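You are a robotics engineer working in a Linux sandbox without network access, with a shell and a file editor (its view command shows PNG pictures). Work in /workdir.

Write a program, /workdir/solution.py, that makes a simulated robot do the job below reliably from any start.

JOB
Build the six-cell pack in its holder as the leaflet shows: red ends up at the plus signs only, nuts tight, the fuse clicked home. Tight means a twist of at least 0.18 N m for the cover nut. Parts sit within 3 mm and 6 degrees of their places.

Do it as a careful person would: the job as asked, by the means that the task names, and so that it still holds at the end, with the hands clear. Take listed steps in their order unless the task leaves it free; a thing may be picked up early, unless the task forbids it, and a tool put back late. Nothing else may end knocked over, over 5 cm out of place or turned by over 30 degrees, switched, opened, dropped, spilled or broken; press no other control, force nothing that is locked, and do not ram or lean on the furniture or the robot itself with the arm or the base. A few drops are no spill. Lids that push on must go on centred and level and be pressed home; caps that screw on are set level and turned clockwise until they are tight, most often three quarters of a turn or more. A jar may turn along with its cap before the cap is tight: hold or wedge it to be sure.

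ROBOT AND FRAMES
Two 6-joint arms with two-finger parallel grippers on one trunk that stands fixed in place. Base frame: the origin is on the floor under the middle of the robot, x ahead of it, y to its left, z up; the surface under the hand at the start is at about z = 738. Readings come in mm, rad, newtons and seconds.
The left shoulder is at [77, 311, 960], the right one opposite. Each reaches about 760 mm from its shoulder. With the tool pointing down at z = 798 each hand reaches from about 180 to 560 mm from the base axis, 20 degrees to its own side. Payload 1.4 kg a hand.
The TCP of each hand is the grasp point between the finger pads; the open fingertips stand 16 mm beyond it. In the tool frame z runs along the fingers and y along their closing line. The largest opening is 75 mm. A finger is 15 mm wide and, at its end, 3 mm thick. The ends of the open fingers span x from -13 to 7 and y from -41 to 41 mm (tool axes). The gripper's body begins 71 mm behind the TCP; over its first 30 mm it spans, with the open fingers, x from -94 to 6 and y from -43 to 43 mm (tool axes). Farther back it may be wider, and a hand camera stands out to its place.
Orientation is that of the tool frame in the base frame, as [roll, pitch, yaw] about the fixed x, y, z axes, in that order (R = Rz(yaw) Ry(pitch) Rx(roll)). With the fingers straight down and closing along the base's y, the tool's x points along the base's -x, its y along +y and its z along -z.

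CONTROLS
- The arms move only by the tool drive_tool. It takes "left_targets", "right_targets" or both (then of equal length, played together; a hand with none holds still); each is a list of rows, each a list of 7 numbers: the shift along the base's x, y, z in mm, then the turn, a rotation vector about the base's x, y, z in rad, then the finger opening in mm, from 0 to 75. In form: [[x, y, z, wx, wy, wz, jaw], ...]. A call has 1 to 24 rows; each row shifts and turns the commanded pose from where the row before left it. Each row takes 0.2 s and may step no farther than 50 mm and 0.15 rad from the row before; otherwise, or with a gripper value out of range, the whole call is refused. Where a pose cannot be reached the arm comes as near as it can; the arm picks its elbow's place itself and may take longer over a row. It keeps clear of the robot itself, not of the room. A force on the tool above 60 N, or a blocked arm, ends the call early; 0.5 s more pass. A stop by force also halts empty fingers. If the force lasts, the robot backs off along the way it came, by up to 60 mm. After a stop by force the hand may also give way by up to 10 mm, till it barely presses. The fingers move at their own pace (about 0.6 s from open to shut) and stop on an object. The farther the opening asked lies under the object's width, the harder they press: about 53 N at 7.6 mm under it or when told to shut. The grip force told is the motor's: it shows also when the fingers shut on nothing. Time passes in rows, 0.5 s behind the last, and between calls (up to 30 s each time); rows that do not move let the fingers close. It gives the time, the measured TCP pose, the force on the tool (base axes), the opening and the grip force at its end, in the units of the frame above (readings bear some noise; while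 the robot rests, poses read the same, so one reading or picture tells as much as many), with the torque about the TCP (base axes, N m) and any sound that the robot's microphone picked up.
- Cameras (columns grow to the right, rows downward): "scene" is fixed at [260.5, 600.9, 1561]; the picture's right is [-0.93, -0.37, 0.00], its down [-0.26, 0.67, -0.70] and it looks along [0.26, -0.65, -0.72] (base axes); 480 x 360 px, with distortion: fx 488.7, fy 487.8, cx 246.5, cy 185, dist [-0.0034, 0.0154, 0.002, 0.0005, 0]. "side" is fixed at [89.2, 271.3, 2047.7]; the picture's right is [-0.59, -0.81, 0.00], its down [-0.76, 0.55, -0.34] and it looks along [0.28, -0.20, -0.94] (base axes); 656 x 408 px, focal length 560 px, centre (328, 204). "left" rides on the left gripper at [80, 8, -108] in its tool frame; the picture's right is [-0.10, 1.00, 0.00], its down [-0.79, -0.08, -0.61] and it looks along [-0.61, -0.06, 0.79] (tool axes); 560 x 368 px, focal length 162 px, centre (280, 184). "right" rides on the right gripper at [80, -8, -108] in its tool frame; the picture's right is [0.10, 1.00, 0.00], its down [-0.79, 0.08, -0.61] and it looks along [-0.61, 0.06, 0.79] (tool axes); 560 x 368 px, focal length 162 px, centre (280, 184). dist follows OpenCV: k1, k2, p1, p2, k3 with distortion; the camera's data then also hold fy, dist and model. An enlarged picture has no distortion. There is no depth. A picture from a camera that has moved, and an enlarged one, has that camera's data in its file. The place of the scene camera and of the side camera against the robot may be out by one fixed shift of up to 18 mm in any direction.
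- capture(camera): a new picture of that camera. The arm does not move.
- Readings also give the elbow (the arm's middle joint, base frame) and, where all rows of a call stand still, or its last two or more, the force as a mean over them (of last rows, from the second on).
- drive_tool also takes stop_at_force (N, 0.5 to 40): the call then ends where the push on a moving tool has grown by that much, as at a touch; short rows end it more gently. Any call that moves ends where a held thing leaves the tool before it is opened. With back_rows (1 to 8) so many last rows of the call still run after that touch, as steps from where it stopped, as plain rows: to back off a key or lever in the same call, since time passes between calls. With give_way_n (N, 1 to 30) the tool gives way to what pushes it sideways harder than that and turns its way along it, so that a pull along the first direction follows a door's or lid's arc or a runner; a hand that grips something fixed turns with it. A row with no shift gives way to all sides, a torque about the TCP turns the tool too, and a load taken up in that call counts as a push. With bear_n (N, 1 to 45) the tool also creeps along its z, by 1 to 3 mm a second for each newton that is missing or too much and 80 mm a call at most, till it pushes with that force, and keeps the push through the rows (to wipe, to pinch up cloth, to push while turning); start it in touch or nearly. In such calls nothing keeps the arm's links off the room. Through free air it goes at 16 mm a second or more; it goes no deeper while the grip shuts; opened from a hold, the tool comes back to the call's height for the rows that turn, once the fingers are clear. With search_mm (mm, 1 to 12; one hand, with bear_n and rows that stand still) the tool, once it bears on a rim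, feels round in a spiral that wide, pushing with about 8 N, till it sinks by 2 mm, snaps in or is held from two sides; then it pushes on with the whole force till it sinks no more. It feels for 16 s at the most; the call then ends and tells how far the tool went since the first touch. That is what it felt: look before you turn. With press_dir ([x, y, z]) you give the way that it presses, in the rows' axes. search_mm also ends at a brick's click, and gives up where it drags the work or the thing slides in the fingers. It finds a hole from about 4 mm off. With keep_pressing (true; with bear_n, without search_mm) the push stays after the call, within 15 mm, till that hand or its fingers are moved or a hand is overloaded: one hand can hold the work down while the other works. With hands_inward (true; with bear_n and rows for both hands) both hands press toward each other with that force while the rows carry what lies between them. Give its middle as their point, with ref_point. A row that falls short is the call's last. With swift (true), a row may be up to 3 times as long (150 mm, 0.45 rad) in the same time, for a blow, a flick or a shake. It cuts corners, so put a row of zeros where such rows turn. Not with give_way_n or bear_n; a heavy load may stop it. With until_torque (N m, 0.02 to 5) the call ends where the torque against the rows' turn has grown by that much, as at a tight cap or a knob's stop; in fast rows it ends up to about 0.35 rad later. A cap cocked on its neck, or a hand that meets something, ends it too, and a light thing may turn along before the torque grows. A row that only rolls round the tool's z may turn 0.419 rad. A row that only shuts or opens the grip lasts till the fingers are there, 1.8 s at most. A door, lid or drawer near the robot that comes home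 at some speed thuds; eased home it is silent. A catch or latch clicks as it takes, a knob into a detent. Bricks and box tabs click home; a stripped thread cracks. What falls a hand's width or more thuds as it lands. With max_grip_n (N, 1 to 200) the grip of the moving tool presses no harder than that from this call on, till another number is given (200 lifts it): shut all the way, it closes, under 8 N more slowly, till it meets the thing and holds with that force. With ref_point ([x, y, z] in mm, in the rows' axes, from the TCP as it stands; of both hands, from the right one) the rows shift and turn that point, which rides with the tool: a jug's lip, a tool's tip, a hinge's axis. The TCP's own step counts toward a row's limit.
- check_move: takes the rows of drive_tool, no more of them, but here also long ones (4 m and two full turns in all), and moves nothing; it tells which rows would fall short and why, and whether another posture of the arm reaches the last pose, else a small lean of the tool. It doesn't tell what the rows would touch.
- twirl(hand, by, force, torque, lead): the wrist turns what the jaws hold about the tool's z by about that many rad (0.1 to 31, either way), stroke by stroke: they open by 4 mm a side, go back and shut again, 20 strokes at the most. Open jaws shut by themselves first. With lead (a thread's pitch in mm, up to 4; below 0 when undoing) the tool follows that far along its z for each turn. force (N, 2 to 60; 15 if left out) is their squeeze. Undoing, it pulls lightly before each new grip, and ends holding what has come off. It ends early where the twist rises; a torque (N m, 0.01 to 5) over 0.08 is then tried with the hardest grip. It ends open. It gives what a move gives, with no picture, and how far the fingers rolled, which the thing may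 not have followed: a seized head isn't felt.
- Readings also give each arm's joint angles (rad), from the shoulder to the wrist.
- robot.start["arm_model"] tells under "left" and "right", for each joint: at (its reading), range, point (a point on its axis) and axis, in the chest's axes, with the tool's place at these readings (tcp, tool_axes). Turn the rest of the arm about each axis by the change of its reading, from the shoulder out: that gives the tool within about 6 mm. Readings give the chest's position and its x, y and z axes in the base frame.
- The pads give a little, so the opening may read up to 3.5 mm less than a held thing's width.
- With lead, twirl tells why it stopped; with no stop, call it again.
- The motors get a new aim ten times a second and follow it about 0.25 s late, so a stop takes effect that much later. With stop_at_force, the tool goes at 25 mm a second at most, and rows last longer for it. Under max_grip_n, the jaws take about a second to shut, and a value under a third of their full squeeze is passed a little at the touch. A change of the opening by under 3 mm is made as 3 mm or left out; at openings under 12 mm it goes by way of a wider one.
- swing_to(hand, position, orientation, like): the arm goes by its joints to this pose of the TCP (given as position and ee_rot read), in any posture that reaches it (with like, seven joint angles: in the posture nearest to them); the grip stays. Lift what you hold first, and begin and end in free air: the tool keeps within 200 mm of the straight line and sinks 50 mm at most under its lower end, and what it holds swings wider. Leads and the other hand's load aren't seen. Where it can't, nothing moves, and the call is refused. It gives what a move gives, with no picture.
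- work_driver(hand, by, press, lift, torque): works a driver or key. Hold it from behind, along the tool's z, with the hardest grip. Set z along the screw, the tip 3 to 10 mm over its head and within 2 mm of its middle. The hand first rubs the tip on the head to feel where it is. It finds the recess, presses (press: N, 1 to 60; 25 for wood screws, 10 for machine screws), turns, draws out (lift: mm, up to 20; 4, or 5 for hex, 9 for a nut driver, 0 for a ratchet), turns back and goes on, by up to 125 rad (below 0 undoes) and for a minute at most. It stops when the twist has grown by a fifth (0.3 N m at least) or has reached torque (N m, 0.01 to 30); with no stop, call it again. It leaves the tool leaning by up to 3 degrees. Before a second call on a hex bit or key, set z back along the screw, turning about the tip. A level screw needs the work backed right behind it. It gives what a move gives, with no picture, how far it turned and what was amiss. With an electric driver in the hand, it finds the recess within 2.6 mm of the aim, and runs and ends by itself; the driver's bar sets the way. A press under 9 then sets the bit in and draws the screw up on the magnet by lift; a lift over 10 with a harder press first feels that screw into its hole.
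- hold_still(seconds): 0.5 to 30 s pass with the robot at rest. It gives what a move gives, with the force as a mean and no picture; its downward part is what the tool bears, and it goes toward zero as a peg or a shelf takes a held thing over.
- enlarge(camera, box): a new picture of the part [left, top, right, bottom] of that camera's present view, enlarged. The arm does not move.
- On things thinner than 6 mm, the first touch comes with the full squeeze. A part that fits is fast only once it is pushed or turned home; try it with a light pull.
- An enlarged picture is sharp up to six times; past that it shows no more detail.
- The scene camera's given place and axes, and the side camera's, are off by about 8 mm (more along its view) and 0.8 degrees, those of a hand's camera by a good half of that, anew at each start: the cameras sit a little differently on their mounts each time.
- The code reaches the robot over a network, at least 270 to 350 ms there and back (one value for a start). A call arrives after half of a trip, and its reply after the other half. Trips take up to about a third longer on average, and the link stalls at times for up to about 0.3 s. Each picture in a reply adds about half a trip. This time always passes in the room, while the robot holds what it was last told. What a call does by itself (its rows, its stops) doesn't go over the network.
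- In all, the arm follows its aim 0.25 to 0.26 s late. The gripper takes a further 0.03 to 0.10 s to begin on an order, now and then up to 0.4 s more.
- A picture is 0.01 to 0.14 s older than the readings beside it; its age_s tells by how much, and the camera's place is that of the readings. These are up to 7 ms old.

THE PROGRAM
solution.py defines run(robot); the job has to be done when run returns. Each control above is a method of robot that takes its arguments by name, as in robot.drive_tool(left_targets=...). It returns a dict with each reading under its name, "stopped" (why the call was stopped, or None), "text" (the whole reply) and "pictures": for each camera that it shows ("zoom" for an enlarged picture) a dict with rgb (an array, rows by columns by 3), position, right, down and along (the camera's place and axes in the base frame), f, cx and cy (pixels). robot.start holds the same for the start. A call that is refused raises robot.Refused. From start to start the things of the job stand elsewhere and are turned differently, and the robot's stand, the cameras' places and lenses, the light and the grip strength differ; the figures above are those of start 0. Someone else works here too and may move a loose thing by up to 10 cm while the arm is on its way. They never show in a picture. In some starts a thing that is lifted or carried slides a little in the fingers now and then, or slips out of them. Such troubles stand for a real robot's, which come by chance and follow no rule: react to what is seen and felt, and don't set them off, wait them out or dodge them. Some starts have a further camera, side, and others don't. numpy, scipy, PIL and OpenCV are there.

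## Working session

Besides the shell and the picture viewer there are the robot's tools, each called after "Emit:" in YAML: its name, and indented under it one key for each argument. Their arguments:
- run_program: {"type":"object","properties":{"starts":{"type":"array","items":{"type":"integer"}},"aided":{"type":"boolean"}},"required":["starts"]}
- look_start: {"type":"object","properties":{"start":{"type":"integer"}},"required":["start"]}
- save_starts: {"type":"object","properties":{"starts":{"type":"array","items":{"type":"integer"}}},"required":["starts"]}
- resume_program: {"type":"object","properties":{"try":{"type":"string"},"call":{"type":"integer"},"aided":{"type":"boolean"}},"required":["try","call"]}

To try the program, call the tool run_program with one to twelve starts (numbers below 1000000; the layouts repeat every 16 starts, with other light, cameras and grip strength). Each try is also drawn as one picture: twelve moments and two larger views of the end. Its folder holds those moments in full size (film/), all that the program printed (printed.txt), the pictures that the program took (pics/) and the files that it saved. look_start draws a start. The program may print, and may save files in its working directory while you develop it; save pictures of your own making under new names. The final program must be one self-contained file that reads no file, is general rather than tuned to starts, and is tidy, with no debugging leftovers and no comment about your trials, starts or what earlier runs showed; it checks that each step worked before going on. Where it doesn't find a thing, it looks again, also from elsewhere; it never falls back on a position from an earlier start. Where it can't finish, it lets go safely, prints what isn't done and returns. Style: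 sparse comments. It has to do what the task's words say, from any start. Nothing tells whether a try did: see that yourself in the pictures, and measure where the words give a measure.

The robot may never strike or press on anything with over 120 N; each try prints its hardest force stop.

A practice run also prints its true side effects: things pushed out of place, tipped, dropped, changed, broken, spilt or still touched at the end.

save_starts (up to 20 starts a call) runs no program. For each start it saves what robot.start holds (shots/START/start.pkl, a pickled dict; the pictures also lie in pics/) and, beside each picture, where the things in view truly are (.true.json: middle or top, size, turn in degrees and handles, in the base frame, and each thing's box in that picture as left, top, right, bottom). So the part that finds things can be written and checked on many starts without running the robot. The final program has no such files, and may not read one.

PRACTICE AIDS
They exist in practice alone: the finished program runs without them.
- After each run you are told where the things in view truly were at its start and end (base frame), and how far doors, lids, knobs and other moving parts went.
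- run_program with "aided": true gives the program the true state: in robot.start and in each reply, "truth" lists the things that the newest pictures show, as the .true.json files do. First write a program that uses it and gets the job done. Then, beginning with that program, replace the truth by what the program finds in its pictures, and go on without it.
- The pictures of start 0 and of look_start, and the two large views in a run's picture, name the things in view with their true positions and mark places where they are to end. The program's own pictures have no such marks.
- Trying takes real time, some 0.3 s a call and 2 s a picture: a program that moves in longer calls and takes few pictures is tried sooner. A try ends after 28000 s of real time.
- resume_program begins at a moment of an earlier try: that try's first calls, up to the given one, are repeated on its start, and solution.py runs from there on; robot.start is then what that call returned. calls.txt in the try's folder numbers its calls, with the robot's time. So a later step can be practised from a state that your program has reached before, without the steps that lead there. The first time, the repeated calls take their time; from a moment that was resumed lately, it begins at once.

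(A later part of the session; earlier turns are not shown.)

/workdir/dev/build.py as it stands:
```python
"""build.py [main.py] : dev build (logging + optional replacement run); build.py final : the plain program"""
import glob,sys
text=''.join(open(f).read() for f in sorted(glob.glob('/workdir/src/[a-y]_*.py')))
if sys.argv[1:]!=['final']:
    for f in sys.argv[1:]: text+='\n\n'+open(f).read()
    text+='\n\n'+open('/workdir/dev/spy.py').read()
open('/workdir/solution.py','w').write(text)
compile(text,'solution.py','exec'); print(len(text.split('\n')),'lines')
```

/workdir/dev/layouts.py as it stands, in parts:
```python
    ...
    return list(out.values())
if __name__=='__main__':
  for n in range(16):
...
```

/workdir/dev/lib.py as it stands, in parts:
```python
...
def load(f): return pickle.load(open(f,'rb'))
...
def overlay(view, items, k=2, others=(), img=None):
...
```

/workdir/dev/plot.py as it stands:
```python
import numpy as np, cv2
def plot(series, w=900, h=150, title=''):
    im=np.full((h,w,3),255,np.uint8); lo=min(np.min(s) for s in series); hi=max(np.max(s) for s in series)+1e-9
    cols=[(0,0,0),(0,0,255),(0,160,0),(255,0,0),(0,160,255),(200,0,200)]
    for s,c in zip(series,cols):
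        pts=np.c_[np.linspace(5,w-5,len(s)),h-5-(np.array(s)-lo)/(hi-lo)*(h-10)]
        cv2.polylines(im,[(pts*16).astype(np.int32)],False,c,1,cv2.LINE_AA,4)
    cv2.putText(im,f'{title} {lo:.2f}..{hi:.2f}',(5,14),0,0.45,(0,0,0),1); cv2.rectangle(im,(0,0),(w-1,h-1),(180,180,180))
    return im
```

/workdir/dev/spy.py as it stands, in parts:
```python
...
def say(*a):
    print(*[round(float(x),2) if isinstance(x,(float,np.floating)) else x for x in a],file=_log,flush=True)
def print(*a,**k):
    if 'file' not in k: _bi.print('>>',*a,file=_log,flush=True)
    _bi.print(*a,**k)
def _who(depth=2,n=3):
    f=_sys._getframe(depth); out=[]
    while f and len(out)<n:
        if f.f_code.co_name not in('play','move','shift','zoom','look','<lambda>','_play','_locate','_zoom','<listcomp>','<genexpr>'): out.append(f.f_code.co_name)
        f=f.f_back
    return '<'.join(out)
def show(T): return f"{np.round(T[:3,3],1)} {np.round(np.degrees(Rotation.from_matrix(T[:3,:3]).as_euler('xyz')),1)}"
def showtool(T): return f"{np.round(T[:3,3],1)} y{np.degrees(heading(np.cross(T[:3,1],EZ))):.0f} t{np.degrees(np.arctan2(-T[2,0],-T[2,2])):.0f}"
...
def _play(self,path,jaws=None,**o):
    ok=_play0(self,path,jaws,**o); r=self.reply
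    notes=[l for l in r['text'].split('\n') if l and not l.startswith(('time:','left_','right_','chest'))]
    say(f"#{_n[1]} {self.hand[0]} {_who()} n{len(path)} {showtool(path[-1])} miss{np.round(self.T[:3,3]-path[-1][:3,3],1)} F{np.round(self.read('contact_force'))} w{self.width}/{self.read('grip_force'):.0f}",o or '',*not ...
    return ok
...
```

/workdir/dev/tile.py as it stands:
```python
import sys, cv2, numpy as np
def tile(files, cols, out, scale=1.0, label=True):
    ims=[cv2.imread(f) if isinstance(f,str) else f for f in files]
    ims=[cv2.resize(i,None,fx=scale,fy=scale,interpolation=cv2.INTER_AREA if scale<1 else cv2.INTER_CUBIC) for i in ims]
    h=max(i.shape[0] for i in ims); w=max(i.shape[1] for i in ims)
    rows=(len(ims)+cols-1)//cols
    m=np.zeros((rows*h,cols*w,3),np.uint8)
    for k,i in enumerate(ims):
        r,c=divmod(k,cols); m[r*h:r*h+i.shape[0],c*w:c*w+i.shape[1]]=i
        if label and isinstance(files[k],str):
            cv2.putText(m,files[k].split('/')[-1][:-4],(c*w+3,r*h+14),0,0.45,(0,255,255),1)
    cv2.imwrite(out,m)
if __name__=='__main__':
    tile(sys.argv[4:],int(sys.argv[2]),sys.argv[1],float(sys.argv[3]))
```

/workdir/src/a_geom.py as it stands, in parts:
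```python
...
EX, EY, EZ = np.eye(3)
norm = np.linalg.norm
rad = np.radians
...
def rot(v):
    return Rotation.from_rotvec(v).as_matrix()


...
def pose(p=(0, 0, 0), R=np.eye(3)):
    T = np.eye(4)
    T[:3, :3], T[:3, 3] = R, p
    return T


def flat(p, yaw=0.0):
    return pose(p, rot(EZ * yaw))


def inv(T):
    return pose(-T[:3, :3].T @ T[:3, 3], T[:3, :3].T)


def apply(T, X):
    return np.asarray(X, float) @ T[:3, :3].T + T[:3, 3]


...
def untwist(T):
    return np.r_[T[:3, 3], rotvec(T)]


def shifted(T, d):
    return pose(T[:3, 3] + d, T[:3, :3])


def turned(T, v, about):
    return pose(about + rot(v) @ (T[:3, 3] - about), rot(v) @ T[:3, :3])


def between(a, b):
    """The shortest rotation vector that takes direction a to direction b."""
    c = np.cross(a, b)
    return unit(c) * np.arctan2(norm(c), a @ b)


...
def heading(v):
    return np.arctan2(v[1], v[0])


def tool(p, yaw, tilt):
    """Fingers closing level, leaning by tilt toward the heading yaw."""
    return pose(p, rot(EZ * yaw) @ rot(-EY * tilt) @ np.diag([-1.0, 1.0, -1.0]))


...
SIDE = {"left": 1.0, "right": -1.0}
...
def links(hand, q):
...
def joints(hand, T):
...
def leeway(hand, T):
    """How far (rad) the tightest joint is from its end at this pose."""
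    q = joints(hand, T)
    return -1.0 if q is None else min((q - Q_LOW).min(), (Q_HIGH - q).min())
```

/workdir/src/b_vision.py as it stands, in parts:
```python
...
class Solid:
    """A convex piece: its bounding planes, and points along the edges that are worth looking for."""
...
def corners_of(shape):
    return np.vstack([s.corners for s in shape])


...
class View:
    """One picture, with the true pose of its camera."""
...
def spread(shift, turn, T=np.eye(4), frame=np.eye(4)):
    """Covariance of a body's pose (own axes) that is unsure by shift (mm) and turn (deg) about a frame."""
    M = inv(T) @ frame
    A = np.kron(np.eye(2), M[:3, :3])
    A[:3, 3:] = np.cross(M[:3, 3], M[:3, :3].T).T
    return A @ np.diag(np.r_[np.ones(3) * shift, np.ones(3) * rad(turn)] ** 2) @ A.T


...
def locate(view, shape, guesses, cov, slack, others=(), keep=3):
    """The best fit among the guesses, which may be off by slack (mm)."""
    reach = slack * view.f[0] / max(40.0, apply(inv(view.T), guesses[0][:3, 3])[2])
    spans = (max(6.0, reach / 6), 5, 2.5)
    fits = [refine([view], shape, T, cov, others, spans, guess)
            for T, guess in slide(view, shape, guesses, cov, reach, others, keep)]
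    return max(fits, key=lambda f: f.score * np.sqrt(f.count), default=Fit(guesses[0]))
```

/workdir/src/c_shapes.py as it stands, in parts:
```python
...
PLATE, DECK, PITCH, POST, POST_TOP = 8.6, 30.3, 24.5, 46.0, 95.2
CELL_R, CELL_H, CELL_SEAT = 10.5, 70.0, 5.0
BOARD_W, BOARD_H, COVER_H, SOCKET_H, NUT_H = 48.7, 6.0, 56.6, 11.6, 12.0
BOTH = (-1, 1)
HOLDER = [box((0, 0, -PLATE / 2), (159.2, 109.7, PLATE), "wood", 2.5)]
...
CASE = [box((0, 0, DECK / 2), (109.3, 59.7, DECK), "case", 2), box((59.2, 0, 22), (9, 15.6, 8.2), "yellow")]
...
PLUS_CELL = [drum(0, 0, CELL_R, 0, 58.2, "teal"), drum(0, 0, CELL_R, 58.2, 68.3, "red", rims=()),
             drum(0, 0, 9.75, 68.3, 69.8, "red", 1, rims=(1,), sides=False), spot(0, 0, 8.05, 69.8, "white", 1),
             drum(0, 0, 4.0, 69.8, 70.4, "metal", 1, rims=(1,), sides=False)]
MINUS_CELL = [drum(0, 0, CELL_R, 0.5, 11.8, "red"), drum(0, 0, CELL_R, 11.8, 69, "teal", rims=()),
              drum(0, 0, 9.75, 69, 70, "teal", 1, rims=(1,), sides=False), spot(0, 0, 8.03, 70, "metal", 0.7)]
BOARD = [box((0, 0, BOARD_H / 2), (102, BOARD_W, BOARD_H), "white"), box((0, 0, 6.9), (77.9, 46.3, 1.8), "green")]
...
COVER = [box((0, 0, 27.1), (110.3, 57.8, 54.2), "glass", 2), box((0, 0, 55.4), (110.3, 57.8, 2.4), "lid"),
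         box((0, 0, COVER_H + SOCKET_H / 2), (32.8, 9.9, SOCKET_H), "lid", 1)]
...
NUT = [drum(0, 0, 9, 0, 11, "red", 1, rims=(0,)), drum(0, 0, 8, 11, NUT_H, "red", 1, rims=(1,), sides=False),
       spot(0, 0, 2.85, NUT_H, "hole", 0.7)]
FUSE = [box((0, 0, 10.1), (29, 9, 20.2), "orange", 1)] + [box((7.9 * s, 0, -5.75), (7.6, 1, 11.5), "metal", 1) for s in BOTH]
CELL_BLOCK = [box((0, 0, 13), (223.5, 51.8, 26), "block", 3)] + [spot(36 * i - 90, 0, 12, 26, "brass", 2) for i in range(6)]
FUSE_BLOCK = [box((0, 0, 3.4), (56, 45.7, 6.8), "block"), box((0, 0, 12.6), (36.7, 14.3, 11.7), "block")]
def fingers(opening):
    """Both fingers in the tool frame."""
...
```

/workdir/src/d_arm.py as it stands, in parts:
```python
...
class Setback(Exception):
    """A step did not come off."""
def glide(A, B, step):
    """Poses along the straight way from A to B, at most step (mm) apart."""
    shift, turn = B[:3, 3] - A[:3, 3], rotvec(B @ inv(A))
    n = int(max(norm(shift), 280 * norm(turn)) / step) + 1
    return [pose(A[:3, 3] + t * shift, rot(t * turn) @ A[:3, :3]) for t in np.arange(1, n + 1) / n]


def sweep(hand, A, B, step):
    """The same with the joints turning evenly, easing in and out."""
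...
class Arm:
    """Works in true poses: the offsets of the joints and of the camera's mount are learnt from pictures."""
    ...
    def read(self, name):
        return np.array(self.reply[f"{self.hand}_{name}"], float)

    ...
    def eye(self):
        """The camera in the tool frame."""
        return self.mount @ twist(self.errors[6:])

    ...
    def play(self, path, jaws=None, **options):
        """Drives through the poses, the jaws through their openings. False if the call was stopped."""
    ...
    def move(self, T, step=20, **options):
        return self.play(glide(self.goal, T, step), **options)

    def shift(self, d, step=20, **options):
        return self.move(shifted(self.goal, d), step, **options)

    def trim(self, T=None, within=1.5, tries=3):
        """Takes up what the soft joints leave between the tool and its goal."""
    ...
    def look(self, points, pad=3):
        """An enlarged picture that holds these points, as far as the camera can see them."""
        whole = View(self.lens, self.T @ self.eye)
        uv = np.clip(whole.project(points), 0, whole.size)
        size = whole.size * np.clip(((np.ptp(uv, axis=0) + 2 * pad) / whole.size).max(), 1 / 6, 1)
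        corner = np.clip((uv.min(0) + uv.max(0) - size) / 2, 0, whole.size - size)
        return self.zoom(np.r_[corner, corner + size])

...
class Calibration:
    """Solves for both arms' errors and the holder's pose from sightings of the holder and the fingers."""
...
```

```bash
cd /workdir
cat > src/e_plan.py <<'E'


# ------------------------------------------------------ clearance and grasps

class Hull:
    """Convex pieces that stand for a body when clearances are reckoned."""

    def __init__(self, solids, step=4.0):
        most = max(len(s.offsets) for s in solids)
        self.normals = np.array([np.resize(s.normals, (most, 3)) for s in solids])
        self.offsets = np.array([np.resize(s.offsets, most) for s in solids])
        self.middles, self.radii = np.array([s.middle for s in solids]), np.array([s.radius for s in solids])
        points = []
        for s in solids:
            faces = abs(s.corners @ s.normals.T - s.offsets) < 1e-3
            for i, j in itertools.combinations(range(len(s.corners)), 2):
                if (faces[i] & faces[j]).sum() > 1:
                    points.append(np.linspace(s.corners[i], s.corners[j], int(norm(s.corners[i] - s.corners[j]) / step) + 2))
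        self.points = np.unique(np.vstack(points).round(1), axis=0)
        self.middle = self.points.mean(0)
        self.radius = norm(self.points - self.middle, axis=1).max()

    def distance(self, points, within):
        points = points[norm(points - self.middle, axis=1) < self.radius + within]
        if not len(points):
            return within
        near = (norm(points.mean(0) - self.middles, axis=1) < self.radii + within + norm(np.ptp(points, axis=0)))
        planes = points @ self.normals[near].reshape(-1, 3).T - self.offsets[near].ravel()
        return planes.reshape(len(points), near.sum(), self.offsets.shape[1]).max(2).min(initial=within)

    def gap(self, T, other, at, within=25.0):
        M = inv(at) @ T
        if norm(apply(M, self.middle) - other.middle) > self.radius + other.radius + within:
            return within
        return min(other.distance(apply(M, self.points), within), self.distance(apply(inv(M), other.points), within))


def slab(low, high):
    return Solid(list(itertools.product(*zip(low, high))), "table")


def prism(x, y, r, z0, z1):
    a = (np.arange(8) + 0.5) * np.pi / 4
    return Solid([(x + 1.04 * r * np.cos(t), y + 1.04 * r * np.sin(t), z) for t in a for z in (z0, z1)], "table")


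@functools.cache
def finger_hull(opening):
    return Hull(fingers(opening), 3)


def wrist_hull():
    stalk = Solid([(x, y, z + h) for x, z in ((-20, -160), (80, -108)) for y in (-12, 12) for h in (-10, 10)], "table")
    return Hull([slab((-96, -64, -101), (8, 64, -58)), prism(-44, 0, 40, -170, -101), prism(-44, 0, 62, -270, -150),
                 slab((63, -24, -125), (97, 24, -91)), stalk], 8)


WRIST = wrist_hull()
PINCH = np.array([-1.5, 0, 8.5])
TIP_CORNERS = np.array([(x, y, 16) for x in (-5.5, 5.5) for y in (-1, 1)])


class Kind:
    """grips: (closing axis, middle, width) in the thing's own frame. turns: the yaws that leave it looking the same."""

    def __init__(self, name, shape, solids, grips=(), turns=1):
        self.name, self.shape, self.hull, self.grips = name, shape, Hull(solids), grips
        self.turns = [flat((0, 0, 0), k * 2 * np.pi / turns) for k in range(turns)]
        self.round = turns > 2


def round_kind(name, shape, r, height, grip_height):
    return Kind(name, shape, [prism(0, 0, r, 0, height)], [(EY, EZ * grip_height, 2 * r)], 24)


PLUS = round_kind("red-up cell", PLUS_CELL, CELL_R, CELL_H, CELL_H - 5.5)
MINUS = round_kind("red-down cell", MINUS_CELL, CELL_R, CELL_H, CELL_H - 5.5)
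THUMB_NUT = round_kind("nut", NUT, 9, NUT_H, 8)
CONTACT_BOARD = Kind("contact board", BOARD, [slab((-51, -24.4, 0), (51, 24.4, 8))], [(EY, EZ * 5, BOARD_W)])
PACK_COVER = Kind("cover", COVER, [slab((-55, -29, 0), (55, 29, COVER_H)), slab((-16.4, -5, COVER_H), (16.4, 5, 68.2))],
                  [(EY, EZ * (COVER_H - 12), 57.8), (EX, EZ * (COVER_H + 8), 32.8)], 2)
PLUG_FUSE = Kind("fuse", FUSE, [slab((-14.5, -4.5, 0), (14.5, 4.5, 20.2)), slab((-11.7, -0.5, -11.5), (11.7, 0.5, 0))],
                 [(EX, EZ * 13, 29)], 2)
PLATE_KIND = Kind("holder", HOLDER, [slab((-80, -55, -PLATE), (80, 55, 1)), slab((-60.5, -35.6, 0), (60.5, 35.6, 9.2))])
CELL_CASE = Kind("case", CASE, [slab((-55, -30, 0), (64, 30, DECK)), *(prism(POST * s, 0, 2.4, DECK, POST_TOP) for s in BOTH)])
CELL_RACK = Kind("cell block", CELL_BLOCK, [slab((-112, -26, 0), (112, 26, 26))], turns=2)
FUSE_RACK = Kind("fuse block", FUSE_BLOCK, [slab((-28, -23, 0), (28, 23, 7)), slab((-18.4, -7.2, 7), (18.4, 7.2, 18.5))], turns=2)


class Thing:
    def __init__(self, kind, T):
        self.kind, self.T = kind, T

    @property
    def corners(self):
        return apply(self.T, corners_of(self.kind.shape))

    @property
    def upright(self):
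        return self.T[2, 2] > 0.9


def clearance(T, opening, things, table):
    """The room (mm) round the fingers, and round the rest of the hand, at this pose."""
    tips = finger_hull(round(opening))
    return (min((tips.gap(T, t.kind.hull, t.T) for t in things), default=25.0),
            min([apply(T, WRIST.points)[:, 2].min() - table, *(WRIST.gap(T, t.kind.hull, t.T) for t in things)]))


def comfort(hand, T, opening, things, table):
    """How well a pose suits an arm: 1 is easy, under 0 won't do."""
    free = leeway(hand, T)
    if free < 0.1 or (free := min(free, leeway(hand, shifted(T, 60 * EZ)) + 0.05)) < 0.1:
        return -1.0
    q = joints(hand, T)
    tips, rest = clearance(T, opening, things, table)
    marks = np.array([(free - 0.1) / 0.3, (q[2] - 0.75) / 0.45, (tips - 0.5) / 5, (rest - 4) / 16])
    return min(1.0, marks.min()) + 0.05 * np.minimum(marks, 1).sum() - 0.2 - 0.06 * abs(q[4] - np.pi / 2)


def grasp_pose(T, axis, middle, yaw_sign, tilt, floor):
    """The tool pose that pinches a thing at T, its fingertips no lower than floor."""
    closing = yaw_sign * T[:3, :3] @ axis
    P = tool((0, 0, 0), heading(closing) - np.pi / 2, tilt)
    P = turned(P, between(P[:3, 1], closing), np.zeros(3))
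    P = shifted(P, apply(T, middle) - apply(P, PINCH))
    return shifted(P, EZ * max(0.0, floor - apply(P, TIP_CORNERS)[:, 2].min()))
E
cat >> dev/spy.py <<'E'
E
python - <<'E'
s=open('/workdir/dev/spy.py').read()
s=s.replace("if l and not l.startswith(('time:','left_','right_','chest'))]","if l and not l.startswith(('time:','left_','right_','chest','left joints allow','right joints allow'))]\n    with open('moves.pkl','ab') as f: _pk.dump(dict(n=_n[1],hand=self.hand,goal=path[-1],T=self.T,errors=self.errors,o=o,text=r['text'],F=self.read('contact_force'),M=self.read('torque')),f)")
s=s.replace("F{np.round(self.read('contact_force'))}","F{np.round(self.read('contact_force')).astype(int)} M{np.round(self.read('torque'),2)}")
s=s.replace("def _who(depth=2,n=3)","def _who(depth=2,n=2)")
open('/workdir/dev/spy.py','w').write(s)
E
cat >> exp/common.py <<'E'
def restore(robot,path):
    arms=[Arm(robot,h) for h in SIDE]; e,m,H=_pk.load(open(path,'rb'))
    for a,x,y in zip(arms,e,m): a.errors=x; a.mount=y; a.goal=a.T
    return {a.hand:a for a in arms},H
def true_things(H,n=0):
    import json,glob
    out={}
    for f in glob.glob(f'/workdir/shots/{n}/pics/*.true.json'):
        for t in json.load(open(f))['things']: out[(t['name'],tuple(t['centre']))]=t
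    ts=[t for t in out.values() if t['centre'][1]<600]; c=[t for t in ts if t['name']=='cell case'][0]
    M=H@inv(flat(np.r_[c['centre'][:2],c['foot_top_z'][0]],rad(c['yaw']))@flat((-4.5,0,0))); res=[]
    for t in ts:
        k={'round cell':MINUS if t['tilt']==180 else PLUS,'contact board':CONTACT_BOARD,'pack cover':PACK_COVER,'cover nut':THUMB_NUT,'plug-in fuse':PLUG_FUSE,'fuse block':FUSE_RACK,'cell block':CELL_RACK}.get(t['name'])
        if k is None: continue
        T=M@flat(np.r_[t['centre'][:2],t['foot_top_z'][0]],rad(t['yaw']))
        if k is PLUG_FUSE: T=T@pose((0,0,4.5),rot(EX*np.pi/2))@pose((0,0,-4.35))
        res.append(Thing(k,T))
    return res
E
cat > /tmp/a.py <<'E'
import sys; sys.path.insert(0,'/workdir/dev')
from lib import *
import pickle as _pk
exec(open('/workdir/exp/common.py').read())
H=load('/workdir/runs/008_start0/cal.pkl')[2]; table=H[2,3]-PLATE
things=true_things(H); fixed=[Thing(PLATE_KIND,H),Thing(CELL_CASE,H)]
print(len(WRIST.points),len(finger_hull(30).points),[len(t.kind.hull.points) for t in things+fixed])
t0=time.time()
c=[t for t in things if t.kind is PLUS][0]
for T,name in ((c.T,'pick'),(H@flat((0,12.25,20)),'place')):
  for h in SIDE:
    print(name,h,T[:3,3])
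    for tilt in range(0,70,10):
        print(tilt,np.array([comfort(h,grasp_pose(flat(T[:3,3])@S,EY,EZ*64.5,1,rad(tilt),table),31,[t for t in things+fixed if t is not c],table) for S in PLUS.turns[-8:]+PLUS.turns[:9]]).round(1))
print(time.time()-t0)
E
python /tmp/a.py
```

```text
652 732 [184, 184, 184, 184, 184, 184, 164, 284, 56, 56, 100, 176, 308, 488, 500]
pick left [350.35  92.68 734.22]
0 [ 1.   1.   1.   1.   1.   1.   1.   1.   1.   1.   1.   1.   1.   0.5 -1.  -1.  -1. ]
10 [ 1.   1.   1.   1.   1.   1.   1.   1.   1.   1.   1.   1.   1.   0.1 -1.  -1.  -1. ]
20 [ 1.   1.   1.   1.   1.   1.   1.   1.   1.   1.   1.   1.   0.7 -1.  -1.  -1.  -1. ]
30 [ 0.9  1.   1.   1.   1.   1.   1.   1.   1.   1.   1.   1.   0.3 -1.  -1.  -1.  -1. ]
40 [ 0.3  0.8  1.   1.   1.   1.   1.   1.   1.   1.   1.   1.  -1.  -1.  -1.  -1.  -1. ]
50 [-0.6  0.4  1.   1.   1.   0.9  0.9  1.   1.   1.   0.9  0.5 -1.  -1.  -1.  -1.  -1. ]
60 [-1.   0.2  0.6  0.7  0.7  0.4  0.4  0.6  1.   0.9  0.9 -0.1 -1.  -1.  -1.  -1.  -1. ]
pick right [350.35  92.68 734.22]
0 [-1.  -1.  -1.  -1.   0.2  0.6  0.4 -0.1 -1.  -1.  -1.  -1.  -1.  -1.  -1.  -1.  -1. ]
10 [-1.  -1.  -1.  -1.  -1.   0.4  0.5  0.6  0.6  0.6  0.6  0.6  0.6  0.6  0.6  0.6  0.6]
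20 [-1.  -1.  -1.  -1.  -1.   0.   0.6  0.9  1.   1.   1.   1.   1.   1.   1.   1.   0.9]
30 [-1.  -1.  -1.  -1.  -1.  -1.   0.6  1.   1.   1.   1.   1.   1.   1.   1.   1.   1. ]
40 [-1.  -1.  -1.  -1.  -1.  -1.   0.5  1.   1.   1.   1.   1.   1.   1.   1.   1.   1. ]
50 [-1.  -1.  -1.  -1.  -1.  -1.   0.3  0.9  1.   1.   1.   1.   1.   1.   1.   1.   0.9]
60 [-1.  -1.  -1.  -1.  -1.  -1.  -1.   0.9  0.9  1.   1.   1.   1.   1.   0.7  0.6  0.6]
place left [538.86 -74.45 763.22]
0 [-1. -1. -1. -1. -1. -1. -1. -1. -1. -1. -1. -1. -1. -1. -1. -1. -1.]
10 [-1. -1. -1. -1. -1. -1. -1. -1. -1. -1. -1. -1. -1. -1. -1. -1. -1.]
20 [-1. -1. -1. -1. -1. -1. -1. -1. -1. -1. -1. -1. -1. -1. -1. -1. -1.]
30 [-1. -1. -1. -1. -1. -1. -1. -1. -1. -1. -1. -1. -1. -1. -1. -1. -1.]
40 [-1.  -1.  -1.  -1.   0.5  0.8  0.8  0.5 -1.  -1.  -1.  -1.  -1.  -1.  -1.  -1.  -1. ]
50 [-1.  -1.  -1.   0.9  1.   1.   1.   1.   0.8 -1.  -1.  -1.  -1.  -1.  -1.  -1.  -1. ]
60 [-1.  -1.   0.6  0.6  0.5 -0.   1.   1.   1.   0.5 -1.  -1.  -1.  -1.  -1.  -1.  -1. ]
place right [538.86 -74.45 763.22]
0 [-1. -1. -1. -1. -1. -1. -1. -1. -1. -1. -1. -1. -1. -1. -1. -1. -1.]
10 [-1. -1. -1. -1. -1. -1. -1. -1. -1. -1. -1. -1. -1. -1. -1. -1. -1.]
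20 [-1.  -1.  -1.  -1.  -1.  -1.  -1.  -0.   0.4  0.5  0.5  0.5  0.1 -1.  -1.  -1.  -1. ]
30 [-1.  -1.  -1.  -1.  -1.  -1.   0.6  1.   1.   1.   1.   1.   1.   0.8  0.  -1.  -1. ]
40 [-1.  -1.  -1.  -1.  -1.   0.2  1.   1.   1.   1.   1.   1.   1.   1.   0.6 -1.  -1. ]
50 [-1.  -1.  -1.  -1.  -1.   0.5  1.   1.   1.   1.   0.9  1.   1.   0.9  0.4 -1.  -1. ]
60 [-1.  -1.  -1.  -1.  -1.  -0.1  0.9  1.   1.   1.  -0.1  0.5  0.6  0.3 -0.5 -1.  -1. ]
0.21392536163330078
```

```bash
cd /workdir; cat > src/f_bench.py <<'E'


# ----------------------------------------------------- seeing and handling

TILTS = rad(np.arange(-35, 71, 5))
PARK = {hand: tool((250, 400 * s, 950), rad(10 * s), 0) for hand, s in SIDE.items()}


class Plan:
    def __init__(self, ease, arm, grip, pick, place, goal):
        self.ease, self.arm, self.width, self.pick, self.place, self.goal = ease, arm, grip[2], pick, place, goal


class Bench:
    """What lies where, and the moves that are the same for every part."""

    def __init__(self, robot):
        self.robot, self.things, self.table = robot, [], 738.0
        self.arms = [Arm(robot, hand) for hand in SIDE]

    def rest(self, thing):
        return [t for t in self.things if t is not thing]

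    def scenery(self, arm, view, thing):
        """The other bodies that may hide a thing, or lie behind it."""
        near = [t for t in self.rest(thing) if norm(t.T[:2, 3] - thing.T[:2, 3]) < 260]
        return [(fingers(round(arm.width, 1)), view.tool, 1.5), *((t.kind.shape, t.T, 0.0) for t in near)]

    def fit(self, arm, view, thing, cov, slack, guesses=None):
        """Updates a thing's pose if the view shows it."""
        fit = locate(view, thing.kind.shape, guesses or [thing.T], cov, slack, self.scenery(arm, view, thing))
        seen = fit.score > 0.5 and fit.count > 25
        if seen:
            thing.T = fit.T
        return seen

    def sight(self, arm, thing, slack):
        """Looks at a thing that rests on something."""
        view = arm.look(np.vstack([thing.corners + d for d in slack * np.array([EX, -EX, EY, -EY])]))
        turn = 0.1 if thing.kind.round else slack
        return self.fit(arm, view, thing, spread((slack, slack, 1.5), (0.4, 0.4, turn), thing.T, flat(thing.T[:3, 3])), slack)

    def sight_held(self, arm, thing, hold, slack, view=None):
        """The held thing's pose in the tool frame, seen afresh."""
        thing.T = arm.T @ hold
        view = view or arm.look(np.vstack([thing.corners + d for d in slack * np.vstack([np.eye(3), -np.eye(3)])]))
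        thing.T = view.tool @ hold
        cov = spread((slack, 0.5, slack), (0.7, slack, 0.7), thing.T, view.tool @ pose(PINCH))
        if not self.fit(arm, view, thing, cov, 1.5 * slack):
            raise Setback(f"the {thing.kind.name} is not in the fingers as it was taken")
        return inv(view.tool) @ thing.T

    def travel(self, arm, T, hang=20.0):
        """Up, across and down again; hang is how far the load reaches below the tool."""
        for other in self.arms:
            if other is not arm and norm(other.goal - PARK[other.hand]) > 30:
                self.cross(other, PARK[other.hand], 20.0)
        self.cross(arm, T, hang)

    def cross(self, arm, T, hang):
        ceiling = self.table + 135 + hang
        ends = []
        for P in (arm.goal, T):
            low = min(P[2, 3], apply(P, WRIST.points)[:, 2].min() + hang - 10)
            lifts = [shifted(P, EZ * h) for h in np.linspace(max(0, ceiling - low), 0, 8)]
            ends.append(next((L for L in lifts if leeway(arm.hand, L) > 0.03), P))
        path = glide(arm.goal, ends[0], 25) + sweep(arm.hand, *ends, 35) + glide(ends[1], T, 25)
        if not arm.play(path):
            raise Setback("the arm was stopped on its way")

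    def plans(self, thing, goals, raised=0.0):
        """Every way to take a thing and set it at one of the goals, the easiest first."""
        kind, rest, plans = thing.kind, self.rest(thing), []
        starts = [thing.T @ S for S in kind.turns] if kind.round and thing.upright else [thing.T]
        for arm, grip, tilt in itertools.product(self.arms, kind.grips, TILTS):
            axis, middle, width = grip
            picks = [(comfort(arm.hand, P, width + 10, rest, self.table), P, inv(T) @ P)
                     for T in starts for sign in BOTH[len(starts) > 1:]
                     for P in [grasp_pose(T, axis, middle, sign, tilt, self.table + 1)]]
            for ease, P, G in sorted(picks, key=lambda p: -p[0])[:1 if len(starts) > 1 else 2]:
                if ease > 0:
                    there, goal = max(((comfort(arm.hand, shifted(T @ G, EZ * raised), width + 6, rest, self.table), T)
                                       for T in goals), key=lambda g: g[0])
                    plans.append(Plan(min(ease, there) + 0.1 * (ease + there) - 0.25 * abs(tilt - 0.4),
                                      arm, grip, P, goal @ G, goal))
                    if there <= 0:
                        plans.pop()
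        return sorted(plans, key=lambda p: -p.ease)
E
cat > exp/e2.py <<'E'
def world(robot,n,cal):
    b=Bench(robot); A,H=restore(robot,cal); b.arms=list(A.values()); b.table=H[2,3]-PLATE
    b.holder,b.case=Thing(PLATE_KIND,H),Thing(CELL_CASE,H); b.things=true_things(H,n)+[b.holder,b.case]
    return b
def pick(b,thing,plan):
    a=plan.arm; G=inv(thing.T)@plan.pick; a.jaw=min(75,plan.width+14)
    up=max(thing.corners[:,2].max()+12-apply(plan.pick,TIP_CORNERS)[:,2].min(),0)
    b.travel(a,shifted(plan.pick,EZ*(up+35)))
    assert b.sight(a,thing,12)
    a.move(shifted(thing.T@G,EZ*up),10); a.trim(); assert b.sight(a,thing,4)
    a.move(thing.T@G,8); a.trim(within=1.2); 
    hold=inv(a.T)@thing.T
    a.grip(0); a.shift(EZ*40,10)
    h2=b.sight_held(a,thing,hold,4); say('hold change',show(inv(hold)@h2))
    return h2
def servo(b,a,thing,hold,rel,tol=0.6,n=6):
    for i in range(n):
        thing.T=a.T@hold
        v=a.look(np.vstack([thing.corners,b.case.corners]))
        thing.T=v.tool@hold
        assert b.fit(a,v,b.case,spread((4,4,2),(0.5,0.5,2)),6 if i==0 else 3)
        hold=b.sight_held(a,thing,hold,1.5,v)
        want=b.case.T@rel
        if thing.kind.round: want=flat(want[:3,3],0)@pose(R=rot(between(thing.T[:3,2],EZ))@thing.T[:3,:3])
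        e=untwist(inv(want)@thing.T); d=thing.T[:3,3]-want[:3,3]; say('   servo',d,np.degrees(e[3:]))
        if norm(d[:2])<tol and abs(d[2])<2: break
        a.goal=v.tool; a.move(want@inv(hold))
    return hold
def run(robot):
    b=world(robot,0,'/workdir/runs/008_start0/cal.pkl')
    for (i,j),kind in [((0,1),PLUS),((-1,-1),PLUS),((1,-1),PLUS),((-1,1),MINUS),((1,1),MINUS),((0,-1),MINUS)]:
        rel=pose((i*PITCH,j*PITCH/2,CELL_SEAT)); goal=b.case.T@rel
        cands=[(p,t) for t in b.things if t.kind is kind and not hasattr(t,'done') for p in b.plans(t,[goal@S for S in kind.turns],15)[:1]]
        plan,cell=max(cands,key=lambda c:c[0].ease); a=plan.arm; say('PLAN',a.hand,plan.ease,showtool(plan.pick),showtool(plan.place))
        hold=pick(b,cell,plan)
        G=plan.goal@inv(hold)
        b.travel(a,shifted(G,EZ*50),75)
        hold=servo(b,a,cell,hold,shifted(rel,EZ*40),2,1)
        hold=servo(b,a,cell,hold,shifted(rel,EZ*29))
        a.shift(-EZ*13,3); hold=servo(b,a,cell,hold,shifted(rel,EZ*16),9,1) if 0 else hold
        cell.T=a.T@hold; v=a.look(np.vstack([cell.corners,b.case.corners])); cell.T=v.tool@hold; b.fit(a,v,b.case,spread((4,4,2),(0.5,0.5,2)),3); hold=b.sight_held(a,cell,hold,2,v); say('   in',show(inv(b.case.T)@cell.T))
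        a.grip(30); a.shift(EZ*35,10)
        cell.T=flat((b.case.T@rel)[:3,3]); v=a.look(np.vstack([cell.corners+EZ*15,b.case.corners]))
        b.fit(a,v,b.case,spread((4,4,2),(0.5,0.5,2)),3); cell.T=flat((b.case.T@rel)[:3,3]); b.fit(a,v,cell,spread((1,1,10),1.5),15); say('   seat',show(inv(b.case.T)@cell.T)); cell.done=True
    b.travel(a,PARK[a.hand])
    _pk.dump([(t.kind.name,t.T) for t in b.things],open('things.pkl','wb'))
E
python dev/build.py exp/common.py exp/e2.py
```

```text
972 lines
```

Emit:
run_program:
  starts: [0]

```text
start 0: the program ran to its end; ended at 54 s after 36 calls; force stops 0; side effects: cp cell2 is still touched; picture: runs/009_start0/film.png
truly, at the start (base frame, mm): round cell middle [355.0, 91.0, 773.0], turned 73.0 degrees; round cell middle [462.0, 180.0, 779.0], turned 180.0 degrees; round cell middle [426.0, 180.0, 779.0], turned 180.0 degrees; round cell middle [534.0, 179.0, 779.0], turned 180.0 degrees; round cell middle [637.0, 9.0, 773.0], turned -22.0 degrees; round cell middle [570.0, 179.0, 779.0], turned 180.0 degrees; contact board middle [298.0, -80.0, 742.0], turned 0.0 degrees; pack cover middle [569.0, -236.0, 772.0], turned 86.0 degrees; cover nut middle [429.0, -84.0, 744.0], turned 43.0 degrees; cover nut middle [461.0, -161.0, 744.0], turned 156.0 degrees; plug-in fuse middle [398.0, -25.0, 743.0], turned -121.0 degrees; cell case middle [530.0, -80.0, 795.0], turned -97.0 degrees; fuse block middle [466.0, 58.0, 747.0], turned -97.0 degrees; cell block middle [480.0, 179.0, 751.0], turned 0.0 degrees
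truly, at the end (base frame, mm): round cell middle [542.0, -77.0, 786.0], turned 24.0 degrees; round cell middle [459.0, 177.0, 779.0], turned -180.0 degrees; round cell middle [421.0, 176.0, 804.0], turned 179.0 degrees; round cell middle [531.0, 178.0, 779.0], turned -180.0 degrees; round cell middle [637.0, 9.0, 773.0], turned -22.0 degrees; round cell middle [567.0, 178.0, 779.0], turned -180.0 degrees; contact board middle [298.0, -80.0, 742.0], turned 0.0 degrees; pack cover middle [569.0, -236.0, 772.0], turned 86.0 degrees; cover nut middle [429.0, -84.0, 744.0], turned 43.0 degrees; cover nut middle [461.0, -161.0, 744.0], turned 156.0 degrees; plug-in fuse middle [398.0, -25.0, 743.0], turned -121.0 degrees; cell block middle [477.0, 178.0, 751.0], turned 0.0 degrees; fuse block middle [466.0, 58.0, 747.0], turned -97.0 degrees; cell case middle [529.0, -80.0, 795.0], turned -97.0 degrees
50),75)
    ~~~~~~~~^^^^^^^^^^^^^^^^^^^^^^^
  File "solution.py", line 786, in travel
    self.cross(arm, T, hang)
    ~~~~~~~~~~^^^^^^^^^^^^^^
  File "solution.py", line 795, in cross
    path = glide(arm.goal, ends[0], 25) + sweep(arm.hand, *ends, 35) + glide(ends[1], T, 25)
                                          ~~~~~^^^^^^^^^^^^^^^^^^^^^
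  File "solution.py", line 487, in sweep
    path = [forward(hand, qa + (qb - qa) * (1 - np.cos(t)) / 2) for t in np.linspace(0, np.pi, n + 1)]
                                ~~~^~~~
TypeError: unsupported operand type(s) for -: 'NoneType' and 'float'
```

```bash
cd /workdir; cut -c1-220 runs/009_start0/log.txt | head -70; cat > dev/see.py <<'E'
"""see.py RUN cols scale n1 n2 ... : tiles the pictures of a run with their fits"""
from lib import *
def run_dir(r): return glob.glob(f'/workdir/runs/{r}*')[0] if '/' not in r else r
def get(r,n):
    d=load(f'{run_dir(r)}/v/{n:04d}.pkl'); d['rgb']=cv2.imread(f'{run_dir(r)}/v/{n:04d}.png')[:,:,::-1].copy()
    v=View(d,d['T']); v.tool=d['tool']; v.d=d; v.fits=[]
    f=f'{run_dir(r)}/v/{n:04d}.fits'
    if os.path.exists(f):
        with open(f,'rb') as o:
            while True:
                try: v.fits.append(pickle.load(o))
                except EOFError: break
    def shp(s): return globals()[s] if s in globals() else fingers(d['width']) if s=='shape4' else HOLDER+CASE
    for x in v.fits: x['shape']=shp(x['shape']); x['others']=[(shp(s),T,g) for s,T,g in x['others']]
    return v
if __name__=='__main__':
    r,cols,k=sys.argv[1],int(sys.argv[2]),float(sys.argv[3]); ims=[]
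    for n in sys.argv[4:]:
        plain=n.endswith('p'); v=get(r,int(n.rstrip('p'))); im=cv2.resize(v.rgb[:,:,::-1],None,fx=k,fy=k,interpolation=cv2.INTER_CUBIC)
        for x in ([] if plain else v.fits): im=overlay(v,[(x['shape'],x['T'])],k,x['others'],im)
        im=np.ascontiguousarray(im[::-1,::-1]); cv2.putText(im,n,(4,16),0,0.55,(0,255,255),1); ims.append(im)
    while len(ims)%cols: ims.append(0*ims[0])
    cv2.imwrite('/workdir/out/a.png',np.vstack([np.hstack(ims[i:i+cols]) for i in range(0,len(ims),cols)]))
E
ls runs/009_start0/v/*.png | xargs -n1 basename | tr '\n' ' '
```

```text
PLAN right 1.19 [347.7  88.5 805.8] y58 t25 [534.3 -76.4 819.8] y23 t25
#1 l cross<travel n4 [250. 400. 950.] y10 t-0 miss[1.  2.2 0.1] F[1 2 1] M[-0.02  0.   -0.01] w75.0/0 
#2 r cross<travel n16 [347.7  88.5 868.4] y58 t25 miss[ 2.3 -0.4  3.4] F[4 6 1] M[-0.1   0.   -0.07] w35.0/0 
  @3 fit<sight PLUS_CELL s0.96 n254 [351.2  95.7 736.3] [ 0.1 -0.5 73.3] moved[0.9 3.  2.1] 0.2s
#4 r pick<run n4 [348.6  90.9 835.5] y58 t25 miss[0.3 0.2 3.2] F[-3 -3  1] M[ 0.   -0.03  0.02] w35.0/0 
#5 r trim<pick n1 [348.6  90.9 835.5] y58 t25 miss[ 0.3 -0.5 -0.7] F[-4 -4  0] M[-0.06  0.04 -0.02] w35.0/0 
  @6 fit<sight PLUS_CELL s0.88 n236 [350.9  95.7 736.6] [ 0.1 -0.5 73.3] moved[-0.4 -0.   0.3] 0.1s
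#7 r pick<run n4 [348.2  90.8 808.1] y58 t25 miss[1.1 0.7 0.2] F[0 0 1] M[-0.04  0.01  0.  ] w35.0/0 
#8 r trim<pick n1 [348.2  90.8 808.1] y58 t25 miss[-1.1 -0.  -2.1] F[4 4 0] M[-0.04  0.05  0.07] w35.0/0 
#9 r trim<pick n1 [348.2  90.8 808.1] y58 t25 miss[ 0.7 -1.3 -2.6] F[ 4  5 -1] M[ 0.    0.03 -0.04] w35.0/0 
#10 r trim<pick n1 [348.2  90.8 808.1] y58 t25 miss[-1.3 -0.7 -2.2] F[-3 -3 -1] M[ 0.08 -0.03  0.01] w35.0/0 
#11 r grip<pick n1 [348.2  90.8 808.1] y58 t25 miss[-1.7 -1.7 -1.7] F[-2 -1  0] M[-0.03 -0.03  0.02] w19.7/53 {'max_grip_n': 200}
#12 r pick<run n5 [348.2  90.8 848.1] y58 t25 miss[-2.5 -2.6 -5.8] F[ 1 -1 -2] M[-0.01  0.01  0.01] w19.7/53 
  @13 fit<sight_held PLUS_CELL s0.87 n190 [348.2  93.7 773.5] [ 0.5  0.1 73.3] moved[-1.1  0.4  0.5] 0.1s
hold change [0.  1.1 0.5] [0.  0.1 0. ]
#14 r cross<travel n20 [532.8 -75.6 867. ] y8 t25 miss[-2.7  0.5  2.4] F[-7 -4 -1] M[ 0.08 -0.07  0.09] w19.7/53 
  @15 fit<servo CASE s0.90 n702 [527.3 -73.6 745. ] [ -0.5  -0.4 -97.1] moved[ 0.6 -0.5  1.8] 0.1s
  @15 fit<sight_held PLUS_CELL s0.84 n185 [536.9 -75.1 800.7] [-0.2  0.1 23.6] moved[ 0.1  0.  -0.1] 0.1s
   servo [-3.   -0.29 10.83] [-0.15  0.1  -0.  ]
#16 r servo<run n1 [533.7 -76.1 858.8] y9 t25 miss[ 0.4  0.6 -1.2] F[6 5 0] M[-0.07  0.05 -0.04] w19.7/53 
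  @17 fit<servo CASE s0.91 n699 [527.1 -73.7 745.2] [ -0.6  -0.3 -97.1] moved[-0.2 -0.2  0.2] 0.1s
  @17 fit<sight_held PLUS_CELL s0.84 n183 [539.7 -74.4 788.4] [-0.1  0.2 23.6] moved[-0.2 -0.   0. ] 0.1s
   servo [0.09 0.69 9.38] [-0.13  0.2   0.  ]
#18 r servo<run n1 [533.5 -76.3 847.9] y9 t25 miss[-0.3 -0.2  0.3] F[3 1 0] M[-0.02  0.06 -0.04] w19.7/53 
  @19 fit<servo CASE s0.92 n704 [526.9 -73.4 745.2] [ -0.6  -0.3 -97. ] moved[-0.2  0.4  0. ] 0.1s
  @19 fit<sight_held PLUS_CELL s0.86 n189 [539.1 -75.  779.3] [ 0.3  0.1 23.6] moved[-0. -0.  0.] 0.1s
   servo [-0.22 -0.3   0.22] [ 0.3   0.08 -0.  ]
#20 r run<run n5 [533.5 -76.3 834.9] y9 t25 miss[0.1 0.7 2.4] F[3 1 1] M[-0.05 -0.01 -0.03] w19.7/53 
  @21 fit<run CASE s0.93 n713 [525.9 -72.7 745. ] [ -0.5  -0.3 -97. ] moved[-0.9  0.7 -0.3] 0.1s
  @21 fit<sight_held PLUS_CELL s0.94 n175 [540.  -73.8 768.3] [ 0.3 -0.4 23.7] moved[ 0.2  0.  -0.1] 0.1s
   in [-0.4 14.  23.4] [  0.2  -0.9 120.6]
#22 r grip<run n1 [533.5 -76.3 834.9] y9 t25 miss[0.1 0.7 1.5] F[0 0 1] M[ 0.01  0.02 -0.01] w29.7/0 {'max_grip_n': 200}
#23 r run<run n4 [533.5 -76.3 869.9] y9 t25 miss[ 0.3  0.4 -4.5] F[-2 -1 -1] M[ 0.01 -0.04 -0.03] w29.7/0 
  @24 fit<run CASE s0.89 n680 [526.2 -73.1 745.5] [ -0.8  -0.4 -97. ] moved[ 0.3 -0.4  0.6] 0.1s
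  @24 fit<run PLUS_CELL s0.91 n190 [539.5 -74.3 748.5] [ 0.  -0.2 -0. ] moved[ 1.1  0.2 -1.8] 0.1s
   seat [-0.3 13.4  3.2] [ 0.3 -1.  97. ]
PLAN right 1.1 [415.9 177.  809.7] y45 t45 [511.5 -49.7 820.1] y23 t44
#25 r cross<travel n15 [415.9 177.  872.8] y45 t45 miss[ 3.9 -0.3  6.1] F[2 4 1] M[-0.06  0.06 -0.08] w34.7/0 
  @26 fit<sight PLUS_CELL s0.93 n209 [423.4 185.5 744.2] [  -0.5    0.1 -179.7] moved[2.5 3.5 3.9] 0.1s
#27 r pick<run n4 [418.3 179.9 841.7] y45 t45 miss[3.5 0.6 5.4] F[-1 -1  1] M[-0.03  0.   -0.07] w34.7/0 
#28 r trim<pick n1 [418.3 179.9 841.7] y45 t45 miss[-0.1 -1.  -1.2] F[1 2 0] M[-0.04  0.03 -0.01] w34.7/0 
#29 r trim<pick n1 [418.3 179.9 841.7] y45 t45 miss[-0.5 -0.5 -1.8] F[-1 -2  0] M[-0.02 -0.04  0.02] w34.7/0 
#30 r trim<pick n1 [418.3 179.9 841.7] y45 t45 miss[-0.8 -0.6 -1.2] F[-5 -6  1] M[ 0.07 -0.03 -0.03] w34.7/0 
  @31 fit<sight PLUS_CELL s0.92 n211 [422.6 185.3 745.1] [  -0.6    0.2 -179.7] moved[-0.8 -0.2  0.9] 0.1s
#32 r pick<run n4 [417.4 179.6 814.4] y45 t46 miss[-1.2  1.   2.6] F[0 0 1] M[-0.04  0.04 -0.04] w34.7/0 
#33 r trim<pick n1 [417.4 179.6 814.4] y45 t46 miss[-0.3  0.9  0.6] F[1 0 0] M[-0.04  0.04  0.02] w34.7/0 
#34 r grip<pick n1 [417.4 179.6 814.4] y45 t46 miss[0.1 0.8 0.7] F[ 0 -1  1] M[ 0.09 -0.01  0.06] w19.6/53 {'max_grip_n': 200}
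#35 r pick<run n5 [417.4 179.6 854.4] y45 t46 miss[ -2.5  -3.1 -13.7] F[ 0  0 -1] M[ 0.03 -0.05 -0.01] w19.6/53 
  @36 fit<sight_held PLUS_CELL s0.81 n174 [418.3 179.9 770.9] [   1.3   -0.8 -179.7] moved[-0.8  0.3  0.5] 0.1s
hold change [ 0.8 -0.3  0.5] [ 0.4 -0.  -0. ]
Traceback (most recent call last):
  File "solution.py", line 968, in run
    try: _run0(_Robot(robot))
         ~~~~~^^^^^^^^^^^^^^^
  File "solution.py", line 902, in run
    b.travel(a,shifted(G,EZ*50),75)
    ~~~~~~~~^^^^^^^^^^^^^^^^^^^^^^^
  File "solution.py", line 786, in travel
    self.cross(arm, T, hang)
    ~~~~~~~~~~^^^^^^^^^^^^^^
  File "solution.py", line 795, in cross
    path = glide(arm.goal, ends[0], 25) + sweep(arm.hand, *ends, 35) + glide(ends[1], T, 25)
                                          ~~~~~^^^^^^^^^^^^^^^^^^^^^
  File "solution.py", line 487, in sweep
    path = [forward(hand, qa + (qb - qa) * (1 - np.cos(t)) / 2) for t in np.linspace(0, np.pi, n + 1)]
                                ~~~^~~~
TypeError: unsupported operand type(s) for -: 'NoneType' and 'float'
calls 36 real 43.73 cpu 4.91
0003.png 0006.png 0013.png 0015.png 0017.png 0019.png 0021.png 0024.png 0026.png 0031.png 0036.png 
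```

```bash
cd /workdir; cat > dev/fric.py <<'E'
from lib import *
from plot import plot
def jac(hand,q):
    L=links(hand,q); s=SIDE[hand]; ax=np.array([L[j][:3,:3]@a for j,a in enumerate([-s*EZ,EY,EY,EY,s*EX,s*EZ])]); p=np.array([l[:3,3] for l in L])
    return np.vstack([np.cross(ax,p[6]-p[:6]).T/1000,ax.T])
R='/workdir/runs/007_start3/'; data=load(R+'data.pkl'); o=load('/workdir/out/steps.pkl'); ims=[]
for h in SIDE:
    tau=[]
    for hh,qc,k in data:
        if hh!=h: continue
        d=load(R+f's{k:03d}.pkl')['read']; tau.append(jac(h,qc).T@np.r_[d[h+'_contact_force'],d[h+'_torque']])
    tau=np.array(tau); r=o[h]; e=r[:,:6]-r[:,6:12]; col=[]
    for j in range(6):
        A=np.c_[e[:,j],np.ones(len(e))]; c=np.linalg.lstsq(A,tau[:,j],rcond=None)[0]; print(h,j,'kp',c,'res',(tau[:,j]-A@c).std().round(3),'tau sd',tau[:,j].std().round(3))
        kp=[80,80,80,10,10,10][j]
        col.append(plot([1000*(e[:,j]-e[:,j].mean()),-1000*(tau[:,j]-tau[:,j].mean())/kp,300*(r[:,j]-r[:,j].mean())],700,140,f'{h}{j}'))
    ims.append(np.vstack(col))
cv2.imwrite('/workdir/out/a.png',np.hstack(ims))
E
cd dev; python fric.py
```

```text
left 0 kp [-28.86  -0.01] res 0.328 tau sd 0.334
left 1 kp [-19.97   0.25] res 0.425 tau sd 0.436
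left 2 kp [29.49  0.46] res 0.901 tau sd 0.909
left 3 kp [-48.26   0.28] res 0.564 tau sd 0.601
left 4 kp [ 4.44 -0.02] res 0.122 tau sd 0.123
left 5 kp [ 0.18 -0.01] res 0.073 tau sd 0.073
right 0 kp [-5.58 -0.03] res 0.535 tau sd 0.536
right 1 kp [-86.67   0.69] res 0.62 tau sd 0.679
right 2 kp [58.   0.9] res 1.47 tau sd 1.503
right 3 kp [-82.49   1.27] res 1.074 tau sd 1.169
right 4 kp [-4.29 -0.01] res 0.198 tau sd 0.199
right 5 kp [-8.    0.03] res 0.167 tau sd 0.168
```

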